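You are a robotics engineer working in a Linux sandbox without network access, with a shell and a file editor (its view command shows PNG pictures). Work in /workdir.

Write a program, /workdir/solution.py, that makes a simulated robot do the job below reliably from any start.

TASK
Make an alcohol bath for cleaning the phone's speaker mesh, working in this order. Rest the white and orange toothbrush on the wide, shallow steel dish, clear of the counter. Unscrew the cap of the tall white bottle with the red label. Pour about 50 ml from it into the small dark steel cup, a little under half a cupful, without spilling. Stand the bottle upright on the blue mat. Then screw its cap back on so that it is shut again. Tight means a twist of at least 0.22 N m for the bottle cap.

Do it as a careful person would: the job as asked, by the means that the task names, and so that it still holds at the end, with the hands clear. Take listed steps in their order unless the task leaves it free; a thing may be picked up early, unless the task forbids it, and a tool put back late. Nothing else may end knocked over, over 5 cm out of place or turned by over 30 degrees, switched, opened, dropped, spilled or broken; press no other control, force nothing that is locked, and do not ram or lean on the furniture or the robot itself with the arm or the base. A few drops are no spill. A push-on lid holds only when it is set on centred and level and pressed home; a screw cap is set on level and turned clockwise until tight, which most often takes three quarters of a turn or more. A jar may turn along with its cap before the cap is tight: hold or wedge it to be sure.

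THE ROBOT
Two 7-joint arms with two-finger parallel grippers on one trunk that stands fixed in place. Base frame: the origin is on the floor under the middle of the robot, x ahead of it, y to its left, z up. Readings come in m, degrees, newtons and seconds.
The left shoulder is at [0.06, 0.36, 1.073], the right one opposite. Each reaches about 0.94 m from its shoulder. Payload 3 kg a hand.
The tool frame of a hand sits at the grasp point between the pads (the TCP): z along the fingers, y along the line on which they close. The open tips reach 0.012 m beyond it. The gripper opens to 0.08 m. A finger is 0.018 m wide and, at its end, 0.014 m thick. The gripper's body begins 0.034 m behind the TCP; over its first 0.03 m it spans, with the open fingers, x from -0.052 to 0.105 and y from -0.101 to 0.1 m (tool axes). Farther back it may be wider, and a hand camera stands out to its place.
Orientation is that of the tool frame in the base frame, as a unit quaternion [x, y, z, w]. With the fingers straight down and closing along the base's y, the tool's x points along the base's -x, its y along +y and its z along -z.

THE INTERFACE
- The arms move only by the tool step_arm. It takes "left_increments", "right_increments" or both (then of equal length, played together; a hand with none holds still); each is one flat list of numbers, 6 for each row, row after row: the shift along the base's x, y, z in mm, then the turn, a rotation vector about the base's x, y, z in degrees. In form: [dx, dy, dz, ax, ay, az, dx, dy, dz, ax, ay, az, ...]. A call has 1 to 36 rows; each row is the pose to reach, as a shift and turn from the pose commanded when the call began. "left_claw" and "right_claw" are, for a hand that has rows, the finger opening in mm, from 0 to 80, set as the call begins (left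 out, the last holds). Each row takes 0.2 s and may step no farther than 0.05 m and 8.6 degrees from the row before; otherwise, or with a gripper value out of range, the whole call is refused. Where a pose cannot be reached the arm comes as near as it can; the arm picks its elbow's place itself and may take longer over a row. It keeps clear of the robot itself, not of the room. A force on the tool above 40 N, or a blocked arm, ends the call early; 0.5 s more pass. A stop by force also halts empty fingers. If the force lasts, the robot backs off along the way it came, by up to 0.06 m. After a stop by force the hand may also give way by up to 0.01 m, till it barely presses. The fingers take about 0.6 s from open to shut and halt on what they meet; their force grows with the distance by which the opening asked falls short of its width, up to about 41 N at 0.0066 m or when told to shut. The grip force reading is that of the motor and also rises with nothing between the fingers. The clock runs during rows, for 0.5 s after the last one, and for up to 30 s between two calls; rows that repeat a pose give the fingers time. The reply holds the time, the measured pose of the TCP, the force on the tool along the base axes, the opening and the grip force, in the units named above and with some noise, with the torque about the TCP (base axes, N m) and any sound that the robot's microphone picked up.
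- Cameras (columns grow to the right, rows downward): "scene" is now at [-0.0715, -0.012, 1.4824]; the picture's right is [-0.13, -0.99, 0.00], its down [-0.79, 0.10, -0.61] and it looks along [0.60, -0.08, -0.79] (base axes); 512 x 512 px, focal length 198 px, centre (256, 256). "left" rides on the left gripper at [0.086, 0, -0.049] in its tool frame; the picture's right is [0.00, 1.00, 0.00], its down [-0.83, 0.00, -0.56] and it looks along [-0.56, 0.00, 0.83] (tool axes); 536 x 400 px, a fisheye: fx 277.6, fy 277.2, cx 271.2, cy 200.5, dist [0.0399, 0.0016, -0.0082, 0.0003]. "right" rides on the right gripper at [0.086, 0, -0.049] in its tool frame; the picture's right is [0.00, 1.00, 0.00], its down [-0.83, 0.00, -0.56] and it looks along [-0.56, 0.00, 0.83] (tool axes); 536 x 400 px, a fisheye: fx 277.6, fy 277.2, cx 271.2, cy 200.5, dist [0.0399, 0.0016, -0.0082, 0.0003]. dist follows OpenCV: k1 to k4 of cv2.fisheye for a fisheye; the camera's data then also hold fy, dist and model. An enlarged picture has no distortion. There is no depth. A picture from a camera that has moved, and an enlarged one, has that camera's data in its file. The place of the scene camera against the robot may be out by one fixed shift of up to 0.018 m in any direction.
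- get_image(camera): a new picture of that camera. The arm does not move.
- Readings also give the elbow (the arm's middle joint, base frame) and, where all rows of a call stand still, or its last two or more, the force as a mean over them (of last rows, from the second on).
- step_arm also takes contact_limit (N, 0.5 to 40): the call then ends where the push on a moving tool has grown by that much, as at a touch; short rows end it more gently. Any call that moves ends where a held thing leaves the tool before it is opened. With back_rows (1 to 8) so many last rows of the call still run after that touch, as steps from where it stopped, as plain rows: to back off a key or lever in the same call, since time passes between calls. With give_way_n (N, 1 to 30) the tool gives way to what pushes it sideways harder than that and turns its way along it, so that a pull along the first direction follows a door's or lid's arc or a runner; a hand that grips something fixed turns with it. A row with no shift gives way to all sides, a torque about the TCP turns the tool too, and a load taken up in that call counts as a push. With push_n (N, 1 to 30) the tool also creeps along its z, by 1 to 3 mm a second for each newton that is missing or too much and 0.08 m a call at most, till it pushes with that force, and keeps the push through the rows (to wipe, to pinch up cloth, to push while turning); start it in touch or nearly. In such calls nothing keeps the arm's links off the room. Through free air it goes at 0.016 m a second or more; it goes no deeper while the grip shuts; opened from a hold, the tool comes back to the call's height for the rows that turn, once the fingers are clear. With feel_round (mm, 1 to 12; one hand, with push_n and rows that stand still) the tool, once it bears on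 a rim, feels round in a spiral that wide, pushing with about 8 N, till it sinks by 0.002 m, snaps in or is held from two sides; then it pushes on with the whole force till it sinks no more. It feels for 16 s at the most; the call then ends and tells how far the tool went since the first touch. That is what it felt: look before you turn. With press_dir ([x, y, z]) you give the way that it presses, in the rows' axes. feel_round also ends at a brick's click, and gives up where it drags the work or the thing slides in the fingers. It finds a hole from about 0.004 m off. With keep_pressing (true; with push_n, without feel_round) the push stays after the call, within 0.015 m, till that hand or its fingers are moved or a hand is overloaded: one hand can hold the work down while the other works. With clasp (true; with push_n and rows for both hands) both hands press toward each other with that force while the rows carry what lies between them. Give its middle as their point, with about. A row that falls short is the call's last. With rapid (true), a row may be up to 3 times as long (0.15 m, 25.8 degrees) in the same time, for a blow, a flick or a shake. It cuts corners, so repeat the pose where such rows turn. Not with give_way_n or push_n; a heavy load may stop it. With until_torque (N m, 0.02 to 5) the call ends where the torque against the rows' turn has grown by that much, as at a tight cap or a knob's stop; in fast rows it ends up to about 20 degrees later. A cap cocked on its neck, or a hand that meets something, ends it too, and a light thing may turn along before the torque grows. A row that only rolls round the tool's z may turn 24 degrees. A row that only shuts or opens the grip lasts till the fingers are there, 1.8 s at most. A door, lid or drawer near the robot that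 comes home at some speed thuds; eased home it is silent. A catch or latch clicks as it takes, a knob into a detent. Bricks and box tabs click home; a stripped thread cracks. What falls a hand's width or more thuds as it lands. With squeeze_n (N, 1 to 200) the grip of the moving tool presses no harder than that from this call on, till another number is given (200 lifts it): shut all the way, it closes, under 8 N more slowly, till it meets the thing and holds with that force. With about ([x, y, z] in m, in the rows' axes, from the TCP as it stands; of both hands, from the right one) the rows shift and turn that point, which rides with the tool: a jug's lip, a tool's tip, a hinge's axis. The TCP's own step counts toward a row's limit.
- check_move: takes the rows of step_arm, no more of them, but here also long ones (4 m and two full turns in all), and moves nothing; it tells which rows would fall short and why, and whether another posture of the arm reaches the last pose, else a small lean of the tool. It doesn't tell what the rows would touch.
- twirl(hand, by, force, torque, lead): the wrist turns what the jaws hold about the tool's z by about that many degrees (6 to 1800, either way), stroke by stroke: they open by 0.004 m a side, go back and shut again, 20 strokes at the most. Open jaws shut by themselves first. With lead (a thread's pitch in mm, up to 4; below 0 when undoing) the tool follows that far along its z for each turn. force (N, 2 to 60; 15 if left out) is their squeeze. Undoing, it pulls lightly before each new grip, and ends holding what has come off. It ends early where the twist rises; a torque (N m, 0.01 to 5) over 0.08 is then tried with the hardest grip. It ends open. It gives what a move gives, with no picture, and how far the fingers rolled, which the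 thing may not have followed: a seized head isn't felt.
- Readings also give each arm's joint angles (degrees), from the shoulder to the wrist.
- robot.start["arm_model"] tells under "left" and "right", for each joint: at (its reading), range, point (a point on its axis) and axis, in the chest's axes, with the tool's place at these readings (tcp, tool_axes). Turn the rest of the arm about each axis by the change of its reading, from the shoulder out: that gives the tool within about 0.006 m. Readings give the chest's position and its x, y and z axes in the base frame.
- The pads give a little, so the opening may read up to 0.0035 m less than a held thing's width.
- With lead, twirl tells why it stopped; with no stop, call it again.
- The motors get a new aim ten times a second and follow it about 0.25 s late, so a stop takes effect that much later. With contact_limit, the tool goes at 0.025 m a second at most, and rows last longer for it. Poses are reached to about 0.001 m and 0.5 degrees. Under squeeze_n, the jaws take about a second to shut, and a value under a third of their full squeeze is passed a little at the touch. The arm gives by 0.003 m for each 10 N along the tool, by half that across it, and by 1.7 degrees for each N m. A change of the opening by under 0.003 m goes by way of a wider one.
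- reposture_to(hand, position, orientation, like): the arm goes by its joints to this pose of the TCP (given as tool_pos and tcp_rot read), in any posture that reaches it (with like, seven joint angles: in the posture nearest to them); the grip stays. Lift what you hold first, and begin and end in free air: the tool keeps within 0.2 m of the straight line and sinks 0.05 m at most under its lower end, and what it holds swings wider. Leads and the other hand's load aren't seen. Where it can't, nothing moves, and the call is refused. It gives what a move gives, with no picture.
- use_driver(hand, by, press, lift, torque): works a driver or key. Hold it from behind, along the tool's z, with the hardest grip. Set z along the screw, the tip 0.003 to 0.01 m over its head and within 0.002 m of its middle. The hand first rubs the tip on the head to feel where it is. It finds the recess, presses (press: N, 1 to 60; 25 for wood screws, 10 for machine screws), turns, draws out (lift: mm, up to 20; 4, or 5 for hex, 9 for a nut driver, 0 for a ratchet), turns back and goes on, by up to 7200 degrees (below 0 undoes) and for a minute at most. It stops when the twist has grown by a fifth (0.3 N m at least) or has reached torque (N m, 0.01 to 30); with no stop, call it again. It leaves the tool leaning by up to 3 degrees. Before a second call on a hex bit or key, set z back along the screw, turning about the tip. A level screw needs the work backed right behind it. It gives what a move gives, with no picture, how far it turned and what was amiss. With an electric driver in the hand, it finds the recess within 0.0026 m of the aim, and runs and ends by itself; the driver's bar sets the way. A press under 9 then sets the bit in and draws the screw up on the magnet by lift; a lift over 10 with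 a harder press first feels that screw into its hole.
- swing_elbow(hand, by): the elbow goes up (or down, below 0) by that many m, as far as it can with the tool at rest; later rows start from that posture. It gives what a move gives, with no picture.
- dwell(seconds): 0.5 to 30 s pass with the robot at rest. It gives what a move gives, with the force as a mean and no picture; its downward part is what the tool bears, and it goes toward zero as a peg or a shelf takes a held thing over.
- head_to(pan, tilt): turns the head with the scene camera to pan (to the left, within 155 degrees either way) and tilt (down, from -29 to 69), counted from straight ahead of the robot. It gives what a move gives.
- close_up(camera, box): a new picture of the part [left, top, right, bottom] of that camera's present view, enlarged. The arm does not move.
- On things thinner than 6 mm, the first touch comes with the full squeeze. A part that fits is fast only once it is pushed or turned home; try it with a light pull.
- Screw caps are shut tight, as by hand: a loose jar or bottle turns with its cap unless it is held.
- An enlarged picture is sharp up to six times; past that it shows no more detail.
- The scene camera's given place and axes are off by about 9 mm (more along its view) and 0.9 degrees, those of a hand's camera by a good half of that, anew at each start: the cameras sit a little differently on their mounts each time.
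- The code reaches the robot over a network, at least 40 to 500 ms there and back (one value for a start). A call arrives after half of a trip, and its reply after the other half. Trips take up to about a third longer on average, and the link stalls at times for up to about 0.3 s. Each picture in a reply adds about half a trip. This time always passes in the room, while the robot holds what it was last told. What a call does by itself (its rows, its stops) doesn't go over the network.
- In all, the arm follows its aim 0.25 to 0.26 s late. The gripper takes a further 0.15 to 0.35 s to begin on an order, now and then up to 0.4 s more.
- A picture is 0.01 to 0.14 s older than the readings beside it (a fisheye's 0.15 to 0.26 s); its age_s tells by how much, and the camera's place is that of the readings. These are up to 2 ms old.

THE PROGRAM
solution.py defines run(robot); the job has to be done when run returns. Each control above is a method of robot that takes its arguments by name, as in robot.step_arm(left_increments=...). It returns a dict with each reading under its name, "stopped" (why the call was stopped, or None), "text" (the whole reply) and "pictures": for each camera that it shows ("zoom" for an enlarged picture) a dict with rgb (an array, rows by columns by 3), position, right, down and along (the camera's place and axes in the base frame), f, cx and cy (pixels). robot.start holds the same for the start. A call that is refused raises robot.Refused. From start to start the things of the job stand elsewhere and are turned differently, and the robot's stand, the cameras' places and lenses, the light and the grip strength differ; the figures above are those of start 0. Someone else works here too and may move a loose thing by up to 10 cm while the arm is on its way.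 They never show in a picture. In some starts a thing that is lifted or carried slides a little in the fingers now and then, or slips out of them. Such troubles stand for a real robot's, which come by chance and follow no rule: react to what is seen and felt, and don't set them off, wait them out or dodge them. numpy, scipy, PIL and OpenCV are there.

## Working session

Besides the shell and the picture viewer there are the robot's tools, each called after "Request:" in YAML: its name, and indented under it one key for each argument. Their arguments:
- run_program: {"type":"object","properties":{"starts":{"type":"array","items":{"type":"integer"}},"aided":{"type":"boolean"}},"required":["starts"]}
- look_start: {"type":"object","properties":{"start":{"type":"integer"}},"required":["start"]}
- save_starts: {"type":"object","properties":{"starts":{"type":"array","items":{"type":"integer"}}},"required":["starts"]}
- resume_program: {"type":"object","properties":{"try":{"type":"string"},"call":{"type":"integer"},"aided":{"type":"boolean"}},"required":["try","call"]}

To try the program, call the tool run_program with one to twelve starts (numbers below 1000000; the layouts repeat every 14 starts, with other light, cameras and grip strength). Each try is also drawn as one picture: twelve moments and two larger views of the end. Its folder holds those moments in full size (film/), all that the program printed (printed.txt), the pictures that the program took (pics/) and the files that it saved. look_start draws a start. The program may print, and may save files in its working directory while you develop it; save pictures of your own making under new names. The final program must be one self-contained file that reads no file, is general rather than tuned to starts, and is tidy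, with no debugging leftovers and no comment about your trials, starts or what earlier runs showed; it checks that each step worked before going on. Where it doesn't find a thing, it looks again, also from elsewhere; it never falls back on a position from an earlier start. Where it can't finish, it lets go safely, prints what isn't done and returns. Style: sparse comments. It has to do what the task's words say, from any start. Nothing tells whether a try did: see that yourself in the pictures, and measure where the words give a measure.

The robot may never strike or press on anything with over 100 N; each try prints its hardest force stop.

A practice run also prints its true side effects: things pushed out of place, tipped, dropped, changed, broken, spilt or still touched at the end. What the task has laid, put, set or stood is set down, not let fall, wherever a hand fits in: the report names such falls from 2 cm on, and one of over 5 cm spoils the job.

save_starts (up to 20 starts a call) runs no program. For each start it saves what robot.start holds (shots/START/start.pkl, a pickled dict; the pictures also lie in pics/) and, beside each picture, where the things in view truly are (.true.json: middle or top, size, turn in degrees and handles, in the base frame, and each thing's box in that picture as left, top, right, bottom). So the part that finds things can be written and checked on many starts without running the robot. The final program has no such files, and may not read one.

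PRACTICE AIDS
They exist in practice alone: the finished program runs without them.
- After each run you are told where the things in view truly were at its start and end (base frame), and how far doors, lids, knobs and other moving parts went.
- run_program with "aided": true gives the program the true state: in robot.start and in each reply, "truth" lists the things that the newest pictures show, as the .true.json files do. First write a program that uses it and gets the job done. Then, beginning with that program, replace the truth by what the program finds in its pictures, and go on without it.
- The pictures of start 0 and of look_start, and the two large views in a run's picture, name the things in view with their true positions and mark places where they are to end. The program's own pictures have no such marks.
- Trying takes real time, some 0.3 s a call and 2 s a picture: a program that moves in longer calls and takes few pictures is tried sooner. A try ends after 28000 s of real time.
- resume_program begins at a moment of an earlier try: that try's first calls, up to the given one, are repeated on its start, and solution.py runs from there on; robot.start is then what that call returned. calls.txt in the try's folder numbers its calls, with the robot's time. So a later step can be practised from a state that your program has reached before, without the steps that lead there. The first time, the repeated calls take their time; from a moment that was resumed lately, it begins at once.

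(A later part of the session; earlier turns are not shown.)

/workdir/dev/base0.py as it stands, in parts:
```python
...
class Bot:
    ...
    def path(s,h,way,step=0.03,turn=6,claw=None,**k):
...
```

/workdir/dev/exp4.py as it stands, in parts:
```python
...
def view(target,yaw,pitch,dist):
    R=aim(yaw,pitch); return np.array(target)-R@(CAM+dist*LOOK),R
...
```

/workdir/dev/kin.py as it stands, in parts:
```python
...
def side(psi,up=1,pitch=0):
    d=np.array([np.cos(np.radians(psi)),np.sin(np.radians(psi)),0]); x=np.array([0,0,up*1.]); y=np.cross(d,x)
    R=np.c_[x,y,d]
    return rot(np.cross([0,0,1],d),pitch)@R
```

Request:
run_program:
  starts: [0,3,5,8]
  aided: true

```text
start 0: the program ran to its end; ended at 14 s after 12 calls; force stops 0; side effects: none; picture: runs/006_start0/film.png
truly, at the start (base frame, m): toothbrush middle [0.556, 0.033, 0.809], turned -113.0 degrees; steel parts dish middle [0.85, 0.11, 0.821], turned -90.0 degrees; alcohol bottle middle [0.545, -0.196, 0.893], turned -27.0 degrees; steel rinse cup middle [0.573, -0.346, 0.826], turned -151.0 degrees; silicone repair mat middle [0.628, 0.137, 0.802], turned -90.0 degrees; bottle cap middle [0.545, -0.196, 0.98], turned -27.0 degrees; sim tray middle [0.721, 0.136, 0.803], turned -100.0 degrees; pink swivel cap middle [0.755, 0.123, 0.808], turned to -0.0 degrees (shut 0.0, open 360.0); phone back cover middle [0.73, 0.223, 0.808], turned 94.0 degrees; pry pick middle [0.621, 0.243, 0.802], turned -80.0 degrees; pink screwdriver middle [0.748, 0.068, 0.806], turned 83.0 degrees; tape roll middle [0.808, 0.004, 0.816], turned -31.0 degrees; black wrapper middle [0.687, -0.199, 0.8]; glue tube middle [0.758, -0.049, 0.809], turned -165.0 degrees; microfibre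 cloth middle [0.687, -0.125, 0.805]; used display pouch middle [0.668, 0.387, 0.806], turned 169.0 degrees
truly, at the end (base frame, m): toothbrush middle [0.556, 0.033, 0.809], turned -113.0 degrees; steel parts dish middle [0.85, 0.11, 0.821], turned -90.0 degrees; alcohol bottle middle [0.545, -0.196, 0.893], turned -27.0 degrees; steel rinse cup middle [0.573, -0.346, 0.826], turned -151.0 degrees; silicone repair mat middle [0.628, 0.137, 0.802], turned -90.0 degrees; bottle cap middle [0.545, -0.196, 0.98], turned -27.0 degrees; pry pick middle [0.621, 0.243, 0.802], turned -80.0 degrees; sim tray middle [0.721, 0.136, 0.803], turned -100.0 degrees; main board middle [0.6, -0.53, 0.801], turned -78.0 degrees; opened phone middle [0.569, 0.39, 0.811], turned -80.0 degrees; phone back cover middle [0.73, 0.223, 0.808], turned 94.0 degrees; pink screwdriver middle [0.748, 0.068, 0.806], turned 83.0 degrees; pink swivel cap middle [0.755, 0.123, 0.808], turned to -0.0 degrees (shut 0.0, open 360.0); black wrapper middle [0.687, -0.199, 0.8]; red lead middle [0.726, -0.298, 0.805]
truly, parts that move: pink swivel cap turns from 0 (shut) to 360 (open) degrees: -0 at the start, -0 to -0 on the way, -0 at the end
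left [-0.001  0.001  0.001] [11.9, -4.4, 5.9, 116.7, -1.9, 72.3, -26.7]
right [-0.001 -0.    -0.001] [0.2, -14.2, 11.6, 127.5, 7.7, 69.3, 53.6]
left [ 0.  0. -0.] [16.0, 48.5, 5.3, 37.0, 7.0, 122.6, 22.7]
right [ 0.    -0.001  0.002] [-3.2, 22.7, 7.2, 78.8, -0.8, 108.7, 4.0]
left [-0.    -0.001  0.   ] [30.3, 10.0, 2.2, 99.6, 5.0, 70.5, 85.7]
right [-0.     0.001 -0.001] [-9.5, -13.0, 2.6, 126.8, -4.2, 68.2, -60.2]
left [0.001 0.    0.   ] [30.7, -18.5, 1.4, 135.0, -2.4, 59.4, 33.3]
right [ 0.002  0.    -0.   ] [-11.5, -40.7, 14.5, 151.6, 10.9, 63.3, -4.5]

start 3: the program ran to its end; ended at 11 s after 12 calls; force stops 0; side effects: none; picture: runs/006_start3/film.png
truly, at the start (base frame, m): toothbrush middle [0.556, -0.017, 0.809], turned -113.0 degrees; steel parts dish middle [0.85, 0.06, 0.821], turned -90.0 degrees; alcohol bottle middle [0.621, -0.279, 0.893], turned 34.0 degrees; steel rinse cup middle [0.684, -0.479, 0.826], turned 179.0 degrees; silicone repair mat middle [0.628, 0.087, 0.802], turned -90.0 degrees; bottle cap middle [0.621, -0.279, 0.98], turned 34.0 degrees; pry pick middle [0.621, 0.193, 0.802], turned -80.0 degrees; sim tray middle [0.721, 0.086, 0.803], turned -100.0 degrees; phone back cover middle [0.73, 0.173, 0.808], turned 94.0 degrees; opened phone middle [0.569, 0.34, 0.811], turned -80.0 degrees; pink swivel cap middle [0.755, 0.073, 0.808], turned to -0.0 degrees (shut 0.0, open 360.0); pink screwdriver middle [0.748, 0.018, 0.806], turned 83.0 degrees; black wrapper middle [0.687, -0.249, 0.8]; used display pouch middle [0.668, 0.337, 0.806], turned 169.0 degrees; red lead middle [0.726, -0.348, 0.805]; microfibre cloth middle [0.687, -0.175, 0.805]
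truly, at the end (base frame, m): toothbrush middle [0.556, -0.017, 0.809], turned -113.0 degrees; steel parts dish middle [0.85, 0.06, 0.821], turned -90.0 degrees; alcohol bottle middle [0.621, -0.279, 0.893], turned 34.0 degrees; steel rinse cup middle [0.684, -0.479, 0.826], turned 179.0 degrees; silicone repair mat middle [0.628, 0.087, 0.802], turned -90.0 degrees; bottle cap middle [0.621, -0.279, 0.98], turned 34.0 degrees; pry pick middle [0.621, 0.193, 0.802], turned -80.0 degrees; opened phone middle [0.569, 0.34, 0.811], turned -80.0 degrees; sim tray middle [0.721, 0.086, 0.803], turned -100.0 degrees; phone back cover middle [0.73, 0.173, 0.808], turned 94.0 degrees; black wrapper middle [0.687, -0.249, 0.8]; pink swivel cap middle [0.755, 0.073, 0.808], turned to -0.0 degrees (shut 0.0, open 360.0); used display pouch middle [0.668, 0.337, 0.806], turned 169.0 degrees; pink screwdriver middle [0.748, 0.018, 0.806], turned 83.0 degrees; red lead middle [0.726, -0.348, 0.805]; microfibre cloth middle [0.687, -0.175, 0.805]
truly, parts that move: pink swivel cap turns from 0 (shut) to 360 (open) degrees: -0 at the start, -0 to -0 on the way, -0 at the end
left [-0.    -0.001 -0.   ] [16.9, -4.4, 1.2, 116.8, -2.3, 71.9, -26.1]
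right [ 0. -0.  0.] [-4.3, -14.3, 15.9, 127.0, 8.5, 69.9, 53.1]
left [0.001 0.002 0.   ] [17.6, 49.0, 0.9, 35.9, 10.1, 123.5, 22.0]
right [ 0.001 -0.002 -0.001] [-6.8, 23.0, 11.5, 79.0, -1.6, 108.3, 4.9]
left [ 0.    -0.001  0.001] [34.7, 10.1, -2.6, 99.6, 5.7, 70.6, 84.8]
right [-0.002  0.002  0.002] [-13.6, -13.6, 6.5, 126.8, -3.3, 68.7, -61.1]
left [-0.001 -0.001 -0.   ] [35.3, -18.6, -2.6, 135.1, -4.1, 59.5, 35.1]
right [ 0.002 -0.001 -0.001] [-15.3, -41.2, 17.9, 151.4, 13.1, 63.9, -6.6]

start 5: the program ran to its end; ended at 12 s after 12 calls; force stops 0; side effects: none; picture: runs/006_start5/film.png
truly, at the start (base frame, m): toothbrush middle [0.456, 0.033, 0.809], turned -113.0 degrees; steel parts dish middle [0.75, 0.11, 0.821], turned -90.0 degrees; alcohol bottle middle [0.467, -0.353, 0.893], turned -1.0 degrees; steel rinse cup middle [0.57, -0.446, 0.826], turned 126.0 degrees; silicone repair mat middle [0.528, 0.137, 0.802], turned -90.0 degrees; bottle cap middle [0.467, -0.353, 0.98], turned -1.0 degrees; pink swivel cap middle [0.655, 0.123, 0.808], turned to -0.0 degrees (shut 0.0, open 360.0); pink screwdriver middle [0.648, 0.068, 0.806], turned 83.0 degrees; sim tray middle [0.621, 0.136, 0.803], turned -100.0 degrees; phone back cover middle [0.63, 0.223, 0.808], turned 94.0 degrees; tape roll middle [0.708, 0.004, 0.816], turned -31.0 degrees; pry pick middle [0.521, 0.243, 0.802], turned -80.0 degrees; glue tube middle [0.658, -0.049, 0.809], turned -165.0 degrees; main board middle [0.5, -0.53, 0.801], turned -78.0 degrees; red lead middle [0.626, -0.298, 0.805]; microfibre cloth middle [0.587, -0.125, 0.805]
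truly, at the end (base frame, m): toothbrush middle [0.456, 0.033, 0.809], turned -113.0 degrees; steel parts dish middle [0.75, 0.11, 0.821], turned -90.0 degrees; alcohol bottle middle [0.467, -0.353, 0.893], turned -1.0 degrees; steel rinse cup middle [0.57, -0.446, 0.826], turned 126.0 degrees; silicone repair mat middle [0.528, 0.137, 0.802], turned -90.0 degrees; bottle cap middle [0.467, -0.353, 0.98], turned -1.0 degrees; pry pick middle [0.521, 0.243, 0.802], turned -80.0 degrees; sim tray middle [0.621, 0.136, 0.803], turned -100.0 degrees; pink swivel cap middle [0.655, 0.123, 0.808], turned to -0.0 degrees (shut 0.0, open 360.0); pink screwdriver middle [0.648, 0.068, 0.806], turned 83.0 degrees; phone back cover middle [0.63, 0.223, 0.808], turned 94.0 degrees; red lead middle [0.626, -0.298, 0.805]; main board middle [0.5, -0.53, 0.801], turned -78.0 degrees; black wrapper middle [0.587, -0.199, 0.8]; battery pack middle [0.675, -0.326, 0.815], turned -37.0 degrees; glue tube middle [0.658, -0.049, 0.809], turned -165.0 degrees
truly, parts that move: pink swivel cap turns from 0 (shut) to 360 (open) degrees: -0 at the start, -0 to -0 on the way, -0 at the end
left [-0.     0.001 -0.   ] [17.3, -4.4, 0.6, 116.8, -2.1, 72.1, -26.3]
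right [ 0.001 -0.    -0.001] [0.2, -13.8, 11.6, 127.1, 7.6, 69.6, 53.7]
left [-0.001 -0.     0.002] [17.9, 50.2, 0.7, 33.5, 10.2, 124.9, 21.9]
right [-0.001 -0.     0.002] [-3.1, 22.1, 7.1, 79.6, -0.5, 108.2, 4.1]
left [ 0.001 -0.    -0.002] [35.3, 10.1, -3.3, 99.8, 5.8, 70.3, 85.0]
right [ 0.     0.    -0.001] [-9.4, -13.0, 2.5, 126.8, -4.5, 68.2, -60.3]
left [-0.     0.    -0.001] [35.8, -18.7, -3.2, 135.4, -4.2, 59.2, 34.8]
right [-0.001 -0.    -0.001] [-10.5, -41.1, 13.7, 152.1, 10.2, 63.3, -3.9]

start 8: the program ran to its end; ended at 14 s after 12 calls; force stops 0; side effects: none; picture: runs/006_start8/film.png
truly, at the start (base frame, m): toothbrush middle [0.506, 0.033, 0.809], turned -113.0 degrees; steel parts dish middle [0.8, 0.11, 0.821], turned -90.0 degrees; alcohol bottle middle [0.516, -0.173, 0.893], turned -114.0 degrees; steel rinse cup middle [0.494, -0.304, 0.826], turned 15.0 degrees; silicone repair mat middle [0.578, 0.137, 0.802], turned -90.0 degrees; bottle cap middle [0.516, -0.173, 0.98], turned -114.0 degrees; speaker mesh middle [0.494, -0.304, 0.805], turned 15.0 degrees; red lead middle [0.676, -0.298, 0.805]; black wrapper middle [0.637, -0.199, 0.8]; phone back cover middle [0.68, 0.223, 0.808], turned 94.0 degrees; pry pick middle [0.571, 0.243, 0.802], turned -80.0 degrees; battery pack middle [0.725, -0.326, 0.815], turned -37.0 degrees; sim tray middle [0.671, 0.136, 0.803], turned -100.0 degrees; pink swivel cap middle [0.705, 0.123, 0.808], turned to -0.0 degrees (shut 0.0, open 360.0); microfibre cloth middle [0.637, -0.125, 0.805]; camera module middle [0.675, -0.149, 0.806], turned -115.0 degrees
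truly, at the end (base frame, m): toothbrush middle [0.506, 0.033, 0.809], turned -113.0 degrees; steel parts dish middle [0.8, 0.11, 0.821], turned -90.0 degrees; alcohol bottle middle [0.516, -0.173, 0.893], turned -114.0 degrees; steel rinse cup middle [0.494, -0.304, 0.826], turned 15.0 degrees; silicone repair mat middle [0.578, 0.137, 0.802], turned -90.0 degrees; bottle cap middle [0.516, -0.173, 0.98], turned -114.0 degrees; pry pick middle [0.571, 0.243, 0.802], turned -80.0 degrees; sim tray middle [0.671, 0.136, 0.803], turned -100.0 degrees; main board middle [0.55, -0.53, 0.801], turned -78.0 degrees; pink screwdriver middle [0.698, 0.068, 0.806], turned 83.0 degrees; pink swivel cap middle [0.705, 0.123, 0.808], turned to -0.0 degrees (shut 0.0, open 360.0); phone back cover middle [0.68, 0.223, 0.808], turned 94.0 degrees; red lead middle [0.676, -0.298, 0.805]; black wrapper middle [0.637, -0.199, 0.8]; opened phone middle [0.519, 0.39, 0.811], turned -80.0 degrees; glue tube middle [0.708, -0.049, 0.809], turned -165.0 degrees
truly, parts that move: pink swivel cap turns from 0 (shut) to 360 (open) degrees: -0 at the start, -0 to -0 on the way, -0 at the end
left [-0.001 -0.     0.001] [12.4, -4.6, 5.6, 116.9, -2.0, 72.0, -26.4]
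right [-0.     0.001  0.001] [-0.2, -14.2, 12.2, 127.2, 7.7, 69.6, 53.8]
left [0.001 0.002 0.   ] [16.1, 49.4, 4.9, 35.4, 7.5, 123.6, 22.8]
right [ 0.002 -0.001  0.002] [-3.4, 23.1, 7.6, 78.1, -0.9, 109.0, 4.2]
left [-0.002 -0.003 -0.002] [30.9, 10.0, 1.8, 100.1, 5.0, 70.2, 85.9]
right [-0.001  0.001 -0.001] [-10.0, -12.8, 3.0, 126.6, -4.2, 68.7, -60.5]
left [0.004 0.002 0.004] [31.1, -18.6, 0.6, 134.7, -2.7, 59.4, 33.1]
right [-0.002 -0.003 -0.001] [-12.5, -41.7, 15.3, 152.3, 11.1, 63.4, -5.2]
```

```bash
cd /workdir; cat > dev/p1_geom.py <<'E'
"""Alcohol bath: brush into the dish, bottle opened, 50 ml poured, bottle stood on the mat and shut.

The right hand holds the bottle from the side. The left hand moves the brush, works the cap
and watches the pour. All places come from the hand cameras, which are calibrated first.
"""
import cv2
import numpy as np
from scipy import ndimage
from scipy.optimize import least_squares
from scipy.spatial.transform import Rotation

UP = np.array([0.0, 0.0, 1.0])
CAMERA = np.array([0.086, 0.0, -0.049])     # hand camera in the tool frame
SIGHT = np.array([-0.56, 0.0, 0.83])

# Sizes of the things, in m.
BOTTLE_R, BOTTLE_H, NECK_R = 0.0362, 0.186, 0.0142
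CAP_R, CAP_H, CAP_TOP = 0.0163, 0.019, 0.189
CUP_R, CUP_H = 0.0308, 0.052
DISH_R, DISH_H = 0.074, 0.042
BRUSH_L, MAT_H = 0.184, 0.004


class Trouble(Exception):
    """A step failed and could not be put right."""


def unit(v):
    return np.asarray(v, float) / np.linalg.norm(v, axis=-1, keepdims=True)


def turn(axis, degrees):
    return Rotation.from_rotvec(unit(axis) * np.radians(degrees)).as_matrix()


def rotvec(matrix):
    return Rotation.from_matrix(matrix).as_rotvec(degrees=True)


def heading(degrees):
    return np.array([np.cos(np.radians(degrees)), np.sin(np.radians(degrees)), 0.0])


def bearing(v):
    return float(np.degrees(np.arctan2(v[1], v[0])))


def at_height(p, z):
    return np.array([p[0], p[1], z], float)


def flat_distance(a, b):
    return float(np.hypot(a[0] - b[0], a[1] - b[1]))


def fingers_down(yaw, lean=0.0):
    """Camera on the side opposite to `yaw`; a positive lean lifts the camera."""
    return turn(UP, yaw) @ turn([0, 1, 0], lean) @ np.diag([-1.0, 1.0, -1.0])


def fingers_level(yaw, roll=0.0):
    """Fingers level toward `yaw`, camera on top; a positive roll tips a held bottle to their right."""
    return turn(heading(yaw), roll) @ fingers_down(yaw + 180, 90)


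def viewpoint(target, rotation, distance):
    return np.asarray(target) - rotation @ (CAMERA + distance * SIGHT), rotation


E
cat > dev/p2_view.py <<'E'
class View:
    """A picture with its camera; `mount` is the camera's error (shift, rotation vector) in its own axes."""

    def __init__(self, picture, mount=np.zeros(6)):
        self.data = picture
        self.rgb = picture['rgb'].astype(np.float32)
        self.f = np.array([picture['f'], picture.get('fy', picture['f'])])
        self.centre = np.array([picture['cx'], picture['cy']]) - 0.5
        self.dist = picture['dist'] if picture.get('model') == 'fisheye' else None
        self.remount(mount)

    def remount(self, mount):
        u, _, vt = np.linalg.svd(np.column_stack([self.data[k] for k in ('right', 'down', 'along')]))
        self.eye = self.data['position'] + u @ vt @ mount[:3]
        self.axes = u @ vt @ Rotation.from_rotvec(mount[3:]).as_matrix()

    def _warp(self, t):
        k = self.dist
        return t * (1 + t**2 * (k[0] + t**2 * (k[1] + t**2 * (k[2] + t**2 * k[3]))))

    def project(self, points):
        c = (np.asarray(points, float) - self.eye) @ self.axes
        if self.dist is None:
            scale = 1 / np.maximum(c[..., 2], 1e-6)
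        else:
            r = np.hypot(c[..., 0], c[..., 1]) + 1e-12
            scale = self._warp(np.minimum(np.arctan2(r, c[..., 2]), 1.5)) / r
        return c[..., :2] * scale[..., None] * self.f + self.centre

    def rays(self, pixels):
        n = (np.asarray(pixels, float) - self.centre) / self.f
        if self.dist is not None:
            d = np.linalg.norm(n, axis=-1, keepdims=True) + 1e-12
            t = d
            for _ in range(6):
                t = t * d / self._warp(t)
            n = n * np.tan(t) / d
        return unit(np.concatenate([n, np.ones_like(n[..., :1])], -1)) @ self.axes.T

    def covers(self, pixels):
        """False outside the picture and where the hand's own fingers may be."""
        h, w = self.rgb.shape[:2]
        x, y = pixels[..., 0], pixels[..., 1]
        inside = (x > 1) & (x < w - 2) & (y > 1) & (y < h - 2)
        if self.dist is not None:
            inside &= (y < 255) | ((y < 345) & (abs(x - self.centre[0]) < 75))
            inside &= np.linalg.norm((pixels - self.centre) / self.f, axis=-1) < 1.03
        return inside

    def sample(self, pixels, image=None):
        image = self.rgb if image is None else image
        p = np.clip(pixels, -10, 2000).astype(np.float32).reshape(-1, pixels.shape[-2], 2)
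        out = cv2.remap(image, p[..., 0], p[..., 1], cv2.INTER_LINEAR, borderMode=cv2.BORDER_REPLICATE)
        return out.reshape(pixels.shape[:-1] + image.shape[2:])

    def plan(self, grid, z):
        """The picture laid flat on the level z, and where that is valid."""
        pixels = self.project(grid.points(z))
        return self.sample(pixels), self.covers(pixels)


class Grid:
    """A level raster: rows along x, columns along y."""

    def __init__(self, low, high, step):
        self.low, self.step = np.array(low[:2], float), step
        self.shape = tuple(np.ceil((np.array(high[:2]) - self.low) / step).astype(int))

    @classmethod
    def around(cls, point, reach, step):
        return cls(np.array(point[:2]) - reach, np.array(point[:2]) + reach, step)

    def place(self, cells, z):
        xy = self.low + np.asarray(cells, float) * self.step
        return np.concatenate([xy, np.full_like(xy[..., :1], z)], -1)

    def points(self, z):
        return self.place(np.moveaxis(np.indices(self.shape), 0, -1), z)

    def peaks(self, score, z, count, apart):
        score, found = score.copy(), []
        for _ in range(count):
            cell = np.unravel_index(np.argmax(score), score.shape)
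            found.append((self.place(cell, z), float(score[cell])))
            cv2.circle(score, (int(cell[1]), int(cell[0])), int(apart / self.step), -1e3, -1)
        return found


def blur(image, sigma):
    return cv2.GaussianBlur(image, (0, 0), sigma)


def texture(view, grid, z, sigma):
    image, valid = view.plan(grid, z)
    grey = np.sqrt(image.mean(2) + 4)
    return blur(grey, 0.8) - blur(grey, sigma), valid


def counter_level(views, middle):
    """The level at which the views agree best."""
    grid = Grid.around(middle, 0.25, 0.004)

    def agreement(z):
        maps = [texture(v, grid, z, 4) for v in views]
        maps = [np.clip(t, -1, 1) * valid for t, valid in maps]
        return sum((a * b).sum() for i, a in enumerate(maps) for b in maps[:i])
    return max(np.arange(0.70, 0.90, 0.008), key=agreement)


def calibrate(views, middle, level):
    """The camera's mount error and the counter's level, from patches seen in several views."""
    grid, half, search = Grid.around(middle, 0.33, 0.00125), 10, 14
    mount = np.zeros(6)
    for _ in range(2):
        maps = [texture(v, grid, level, 5) for v in views]
        usable = [ndimage.minimum_filter(valid, 2 * half + 9, mode='constant') for _, valid in maps]
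        mask = usable[0].astype(np.uint8)
        edge = half + search + 1
        mask[:edge], mask[-edge:], mask[:, :edge], mask[:, -edge:] = 0, 0, 0, 0
        corners = cv2.goodFeaturesToTrack(maps[0][0], 400, 0.004, 9, mask=mask, blockSize=9)
        tracks = []
        for c, r in corners.reshape(-1, 2).astype(int):
            patch = maps[0][0][r - half:r + half + 1, c - half:c + half + 1]
            track = np.full((len(views), 2), np.nan)
            track[0] = r, c
            for i in range(1, len(views)):
                window = maps[i][0][r - edge + 1:r + edge, c - edge + 1:c + edge]
                match = cv2.matchTemplate(window, patch, cv2.TM_CCOEFF_NORMED)
                a, b = np.unravel_index(np.argmax(match), match.shape)
                if usable[i][r, c] and match[a, b] > 0.8 and 0 < min(a, b) and max(a, b) < 2 * search:
                    track[i] = (r + a - search + crest(*match[a - 1:a + 2, b]),
                                c + b - search + crest(*match[a, b - 1:b + 2]))
            if np.isfinite(track[:, 0]).sum() >= 3:
                tracks.append(track)
        if len(tracks) < 25:
            return None
        tracks = np.array(tracks)
        seen = np.isfinite(tracks[..., 0])
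        cells = np.where(seen[..., None], tracks, tracks[:, :1])
        pixels = [v.project(grid.place(cells[:, i], level)) for i, v in enumerate(views)]

        def meet(m):
            for v in views:
                v.remount(m)
            rays = np.stack([v.rays(p) for v, p in zip(views, pixels)], 1)
            across = (np.eye(3) - rays[..., None] * rays[..., None, :]) * seen[..., None, None]
            eyes = np.array([v.eye for v in views])
            points = np.linalg.solve(across.sum(1), np.einsum('nvij,vj->ni', across, eyes)[..., None])[..., 0]
            return points, np.einsum('nvij,nvj->nvi', across, points[:, None] - eyes)

        def misses(m):
            return np.r_[meet(m)[1][seen].ravel() * 1000, m[:3] * 20, m[3:] * 10]
        mount = least_squares(misses, mount, loss='cauchy', f_scale=0.25, x_scale=0.005).x
        points, miss = meet(mount)
        good = np.linalg.norm(miss, axis=2).max(1) < 0.0007
        if good.sum() < 20:
            return None
        level = float(np.percentile(points[good, 2], 20))
    return mount, level


def crest(a, b, c):
    """Offset of the top of the parabola through three neighbours."""
    return np.clip(0.5 * (a - c) / np.minimum(a - 2 * b + c, -1e-9), -1, 1)


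E
cat > dev/tools.py <<'E'
import json,glob,cv2,numpy as np,os,re,sys,time
np.set_printoptions(precision=4,suppress=True,linewidth=200)
def load(f):
    d=json.load(open(f[:-4]+'.json')); d={k:(np.array(v) if isinstance(v,list) else v) for k,v in d.items()}
    d['rgb']=cv2.imread(f)[:,:,::-1].copy(); return d
def pics(run,cam): return [load(f) for f in sorted(glob.glob(f'/workdir/runs/{run}/pics/*_{cam}.png'))]
def truth(s):
    T={}
    for c in ['scene','left','right']:
        for t in json.load(open(f'/workdir/shots/{s%14}/pics/000_{c}.true.json'))['things']: T[t['name']]=t
    return T
def lib(*parts):
    g={}
    exec(compile(''.join(open(f).read() for f in sorted(glob.glob('/workdir/dev/p[0-9]_*.py')) if not parts or os.path.basename(f)[:2] in parts),'sol','exec'),g); return g
E
cat > dev/t1.py <<'E'
from tools import *
globals().update(lib())
for s in (0,3,5,8):
  for cam,mid in (('left',[0.64,0.12]),('right',[0.6,-0.33])):
    P=pics(f'006_start{s}',cam)
    for order in ([2,0,1,3,4],[4,1,2,3]):
        V=[View(P[i]) for i in order]; t=time.time()
        z=counter_level(V,mid); m,l=calibrate(V,mid,z)
        print(s,cam,round(z,3),(m[:3]*1000).round(2),np.degrees(m[3:]).round(3),round(l,4),round(time.time()-t,1))
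g=Grid([0.35,-0.75],[1.0,0.45],0.0015)
ims=[v.plan(g,0.8) for v in V]
cv2.imwrite('/workdir/v/a.png',np.vstack([np.hstack([(a*b[...,None])[::-1,::-1,::-1] for a,b in ims[i:i+2]]) for i in (0,2)]))
E
cd dev; python3 t1.py
```

```text
0 left 0.804 [-4.78 -0.3   8.54] [ 0.013  0.22  -0.067] 0.7998 1.0
0 left 0.804 [-4.   -1.09  9.64] [-0.098  0.131  0.336] 0.8 0.9
0 right 0.804 [-6.6  -0.69 -8.37] [ 0.492 -0.361 -0.454] 0.8005 0.8
0 right 0.812 [-6.55 -2.42  5.96] [ 0.254 -0.335  0.06 ] 0.8006 0.7
3 left 0.82 [ -4.2   -3.89 -10.04] [ 0.393  0.156 -0.241] 0.8003 0.9
3 left 0.82 [-4.08 -4.13 -6.79] [ 0.375  0.151 -0.18 ] 0.8014 0.7
3 right 0.796 [ 4.29  3.47 -1.41] [-0.35   0.297  0.324] 0.8006 0.8
3 right 0.796 [ 4.98  3.67 -1.88] [-0.327  0.199  0.353] 0.8006 0.7
5 left 0.788 [ -3.29  11.73 -12.76] [-0.062 -0.105 -0.211] 0.7999 0.9
5 left 0.788 [ -3.12  11.5  -12.75] [-0.087 -0.119 -0.196] 0.7998 0.6
5 right 0.804 [-3.5   2.35 -3.07] [ 0.442  0.327 -0.261] 0.8009 0.8
5 right 0.804 [-4.11  1.49 -3.27] [ 0.328  0.402 -0.217] 0.8011 0.6
8 left 0.812 [ 4.29 -5.67 -3.35] [ 0.171 -0.231 -0.267] 0.8005 0.9
8 left 0.812 [ 4.26 -6.07 -1.61] [ 0.13  -0.222 -0.173] 0.8005 0.7
8 right 0.804 [ 1.49 -0.2  -6.25] [ 0.065  0.115 -0.678] 0.8003 0.8
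8 right 0.804 [ 2.67 -0.4  -3.4 ] [ 0.029 -0.036 -0.283] 0.8002 0.6[ WARN:0@13.253] global loadsave.cpp:1063 imwrite_ Unsupported depth image for selected encoder is fallbacked to CV_8U.
```

View /workdir/v/a.png

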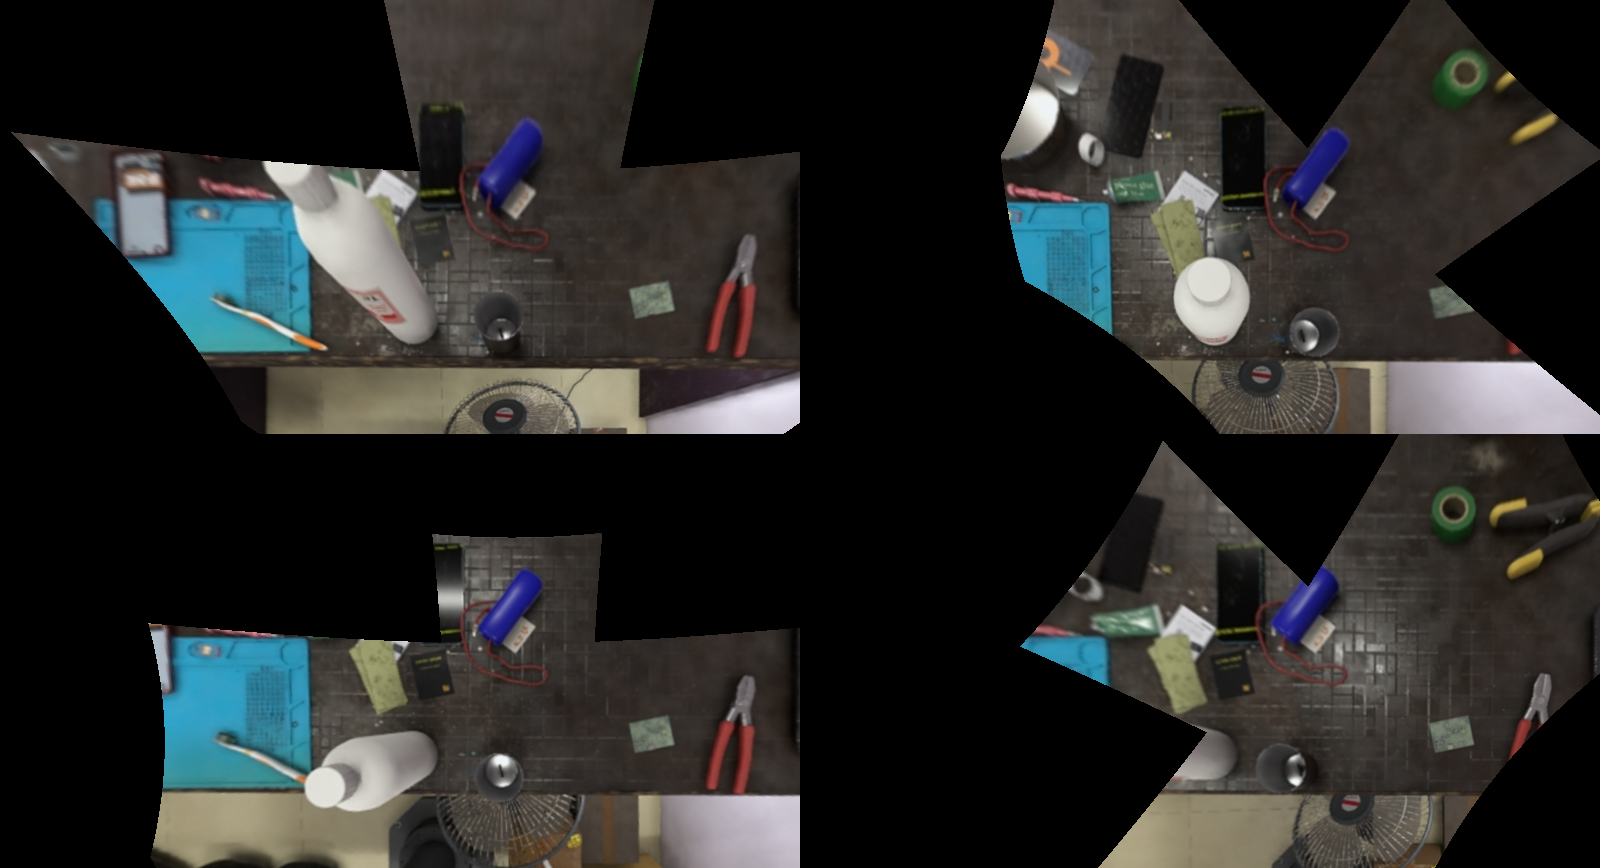

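```bash
cd /workdir/dev; cat > t1.py <<'E'
from tools import *
src=''.join(open(f).read() for f in ['p1_geom.py','p2_view.py']).replace("    return mount, level","    DBG.update(locals())\n    return mount, level")
DBG={}; exec(src)
for s in (0,3,5,8):
  for cam,mid in (('left',[0.64,0.12]),('right',[0.6,-0.33])):
    P=pics(f'006_start{s}',cam)
    for order in ([2,0,1,3,4],[4,0,1,2,3],[4,1,2,3],[2,0,1,3]):
        V=[View(P[i]) for i in order]; t=time.time()
        m,l=calibrate(V,mid,0.8)
        seen,miss,good=DBG['seen'],DBG['miss'],DBG['good']
        r=least_squares(DBG['misses'],m,loss='cauchy',f_scale=0.25,x_scale=0.005); sd=np.sqrt(np.diag(np.linalg.pinv(r.jac.T@r.jac)))*0.15
        print(s,cam,order,(m[:3]*1000).round(1),np.degrees(m[3:]).round(2),round(l,4),len(good),good.sum(),seen.sum(0),np.array([np.median(np.linalg.norm(miss[seen[:,i],i],axis=1))*1000 for i in range(len(V))]).round(2),(sd[:3]*1000).round(1),np.degrees(sd[3:]).round(2))
E
python3 t1.py
```

```text
0 left [2, 0, 1, 3, 4] [-4.8 -0.2  8.5] [ 0.02  0.22 -0.06] 0.7998 201 113 [201 187 126 129 179] [0.3  0.25 0.59 0.4  0.43] [0.1 0.1 0.1] [0.01 0.01 0.01]
0 left [4, 0, 1, 2, 3] [-4.7 -0.3  8.5] [ 0.01  0.24 -0.07] 0.8 198 106 [198 182 149 146 137] [0.45 0.35 0.54 0.34 0.36] [0.1 0.1 0.1] [0.01 0.01 0.01]
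0 left [4, 1, 2, 3] [-4. -1.  9.] [-0.08  0.13  0.33] 0.7999 165 96 [165 135 128 128] [0.41 0.45 0.39 0.34] [0.1 0.1 0.7] [0.02 0.02 0.03]
0 left [2, 0, 1, 3] [-4.2 -0.5  8.6] [ 0.    0.16 -0.04] 0.7994 169 111 [169 157 123 130] [0.27 0.25 0.45 0.28] [0.1 0.1 0.1] [0.01 0.01 0.01]
0 right [2, 0, 1, 3, 4] [-6.5 -0.6 -8.3] [ 0.52 -0.37 -0.48] 0.8004 51 29 [51 47 26 36 38] [0.39 0.33 0.3  0.37 0.37] [0.3 0.4 0.4] [0.05 0.04 0.03]
0 right [4, 0, 1, 2, 3] [-6.8 -0.4 -8.6] [ 0.52 -0.32 -0.48] 0.8005 101 66 [101  97  70  40  36] [0.33 0.35 0.37 0.34 0.43] [0.2 0.3 0.2] [0.03 0.03 0.02]
0 right [4, 1, 2, 3] [-5.9 -1.6 15.3] [ 0.37 -0.42  0.29] 0.8001 38 22 [38 25 33 24] [0.39 0.34 0.28 0.35] [0.5 0.4 2.5] [0.06 0.06 0.09]
0 right [2, 0, 1, 3] [-6.4 -0.9 -8.4] [ 0.48 -0.39 -0.44] 0.8003 48 34 [48 44 28 37] [0.34 0.33 0.28 0.23] [0.3 0.4 0.5] [0.05 0.04 0.03]
3 left [2, 0, 1, 3, 4] [ -4.2  -3.9 -10. ] [ 0.39  0.15 -0.24] 0.8004 213 114 [213 206 129 137 181] [0.32 0.25 0.5  0.44 0.36] [0.1 0.1 0.1] [0.01 0.01 0.01]
3 left [4, 0, 1, 2, 3] [-4.2 -4.1 -9.9] [ 0.37  0.17 -0.22] 0.8004 215 114 [215 212 156 153 140] [0.41 0.3  0.46 0.46 0.48] [0.1 0.1 0.1] [0.01 0.01 0.01]
3 left [4, 1, 2, 3] [-4.2 -4.4 -6.4] [ 0.33  0.17 -0.21] 0.8011 166 93 [166 131 144 125] [0.46 0.53 0.5  0.4 ] [0.1 0.1 0.8] [0.02 0.02 0.03]
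3 left [2, 0, 1, 3] [ -4.3  -4.3 -10.2] [ 0.34  0.18 -0.21] 0.8006 186 116 [186 181 123 139] [0.4  0.34 0.39 0.33] [0.1 0.1 0.1] [0.02 0.01 0.01]
3 right [2, 0, 1, 3, 4] [ 4.5  3.6 -2.1] [-0.33  0.27  0.34] 0.8007 104 68 [104  85  66  59  84] [0.26 0.27 0.23 0.27 0.41] [0.2 0.2 0.8] [0.03 0.02 0.04]
3 right [4, 0, 1, 2, 3] [ 4.8  3.4 -1.8] [-0.35  0.22  0.37] 0.8006 106 70 [106 106  61  83  47] [0.34 0.28 0.28 0.43 0.37] [0.2 0.2 0.8] [0.02 0.03 0.04]
3 right [4, 1, 2, 3] [ 4.6  3.6 -1.9] [-0.34  0.25  0.33] 0.8006 72 44 [72 48 66 46] [0.41 0.34 0.31 0.38] [0.2 0.2 1.2] [0.03 0.03 0.04]
3 right [2, 0, 1, 3] [ 4.5  3.6 -1.4] [-0.33  0.27  0.57] 0.8006 89 58 [89 74 62 58] [0.24 0.32 0.24 0.21] [0.2 0.2 1. ] [0.03 0.02 0.05]
5 left [2, 0, 1, 3, 4] [ -3.3  11.7 -12.8] [-0.06 -0.11 -0.21] 0.7999 240 146 [240 222 155 134 199] [0.3  0.25 0.39 0.36 0.3 ] [0.1 0.1 0.1] [0.01 0.01 0.01]
5 left [4, 0, 1, 2, 3] [ -3.1  11.8 -12.7] [-0.05 -0.12 -0.22] 0.7999 241 161 [241 224 172 196 142] [0.28 0.24 0.33 0.27 0.37] [0.1 0.1 0.1] [0.01 0.01 0.01]
5 left [4, 1, 2, 3] [ -3.   11.5 -12.2] [-0.09 -0.13 -0.22] 0.7999 194 137 [194 158 171 138] [0.28 0.33 0.29 0.31] [0.1 0.1 0.7] [0.01 0.02 0.02]
5 left [2, 0, 1, 3] [ -3.5  11.8 -13. ] [-0.05 -0.07 -0.2 ] 0.7999 201 125 [201 194 150 130] [0.29 0.29 0.3  0.31] [0.1 0.1 0.1] [0.01 0.01 0.01]
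5 right [2, 0, 1, 3, 4] [-3.5  2.4 -2.6] [ 0.45  0.33 -0.23] 0.8009 106 72 [106  84  64  61  80] [0.28 0.2  0.38 0.25 0.27] [0.1 0.2 0.4] [0.02 0.02 0.03]
5 right [4, 0, 1, 2, 3] [-3.3  2.4 -3.5] [ 0.45  0.3  -0.22] 0.8009 155 104 [155 149 100  83  68] [0.2  0.22 0.3  0.26 0.36] [0.1 0.2 0.3] [0.02 0.02 0.03]
5 right [4, 1, 2, 3] [-4.1  1.6 -3.1] [ 0.34  0.4  -0.27] 0.8011 85 55 [85 56 70 57] [0.26 0.4  0.28 0.35] [0.2 0.3 1.1] [0.04 0.03 0.05]
5 right [2, 0, 1, 3] [-3.7  2.7 -2.9] [ 0.5   0.35 -0.3 ] 0.8007 86 58 [86 69 64 55] [0.31 0.28 0.33 0.29] [0.2 0.2 0.5] [0.03 0.02 0.05]
8 left [2, 0, 1, 3, 4] [ 4.2 -5.6 -3.3] [ 0.19 -0.23 -0.27] 0.8005 227 120 [227 215 155 142 190] [0.43 0.31 0.51 0.43 0.42] [0.1 0.1 0.1] [0.01 0.01 0.01]
8 left [4, 0, 1, 2, 3] [ 4.3 -5.5 -3.2] [ 0.2  -0.23 -0.26] 0.8003 222 118 [222 216 175 165 153] [0.43 0.3  0.53 0.4  0.46] [0.1 0.1 0.1] [0.01 0.01 0.01]
8 left [4, 1, 2, 3] [ 4.2 -6.1 -1.9] [ 0.11 -0.21 -0.18] 0.8004 188 107 [188 156 148 143] [0.39 0.43 0.39 0.38] [0.1 0.1 0.6] [0.01 0.02 0.03]
8 left [2, 0, 1, 3] [ 3.9 -5.6 -3.5] [ 0.15 -0.19 -0.3 ] 0.8019 201 125 [201 193 152 140] [0.35 0.28 0.45 0.3 ] [0.1 0.1 0.1] [0.01 0.01 0.01]
8 right [2, 0, 1, 3, 4] [ 1.4 -0.2 -6.7] [ 0.05  0.13 -0.65] 0.8002 91 54 [91 64 49 64 64] [0.39 0.37 0.5  0.36 0.4 ] [0.2 0.2 0.2] [0.03 0.03 0.02]
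8 right [4, 0, 1, 2, 3] [ 1.2 -0.8 -7.1] [-0.01  0.17 -0.83] 0.8002 86 45 [86 76 60 48 62] [0.45 0.33 0.5  0.4  0.51] [0.3 0.2 0.2] [0.03 0.03 0.02]
8 right [4, 1, 2, 3] [ 2.7 -0.4 -4.9] [ 0.03 -0.05 -0.3 ] 0.8002 59 25 [59 41 41 54] [0.61 0.69 0.46 0.73] [0.4 0.3 1.8] [0.04 0.05 0.08]
8 right [2, 0, 1, 3] [ 1.5 -0.3 -6.5] [ 0.06  0.12 -0.62] 0.8 65 38 [65 52 45 53] [0.39 0.35 0.45 0.32] [0.3 0.3 0.3] [0.03 0.03 0.03]
```

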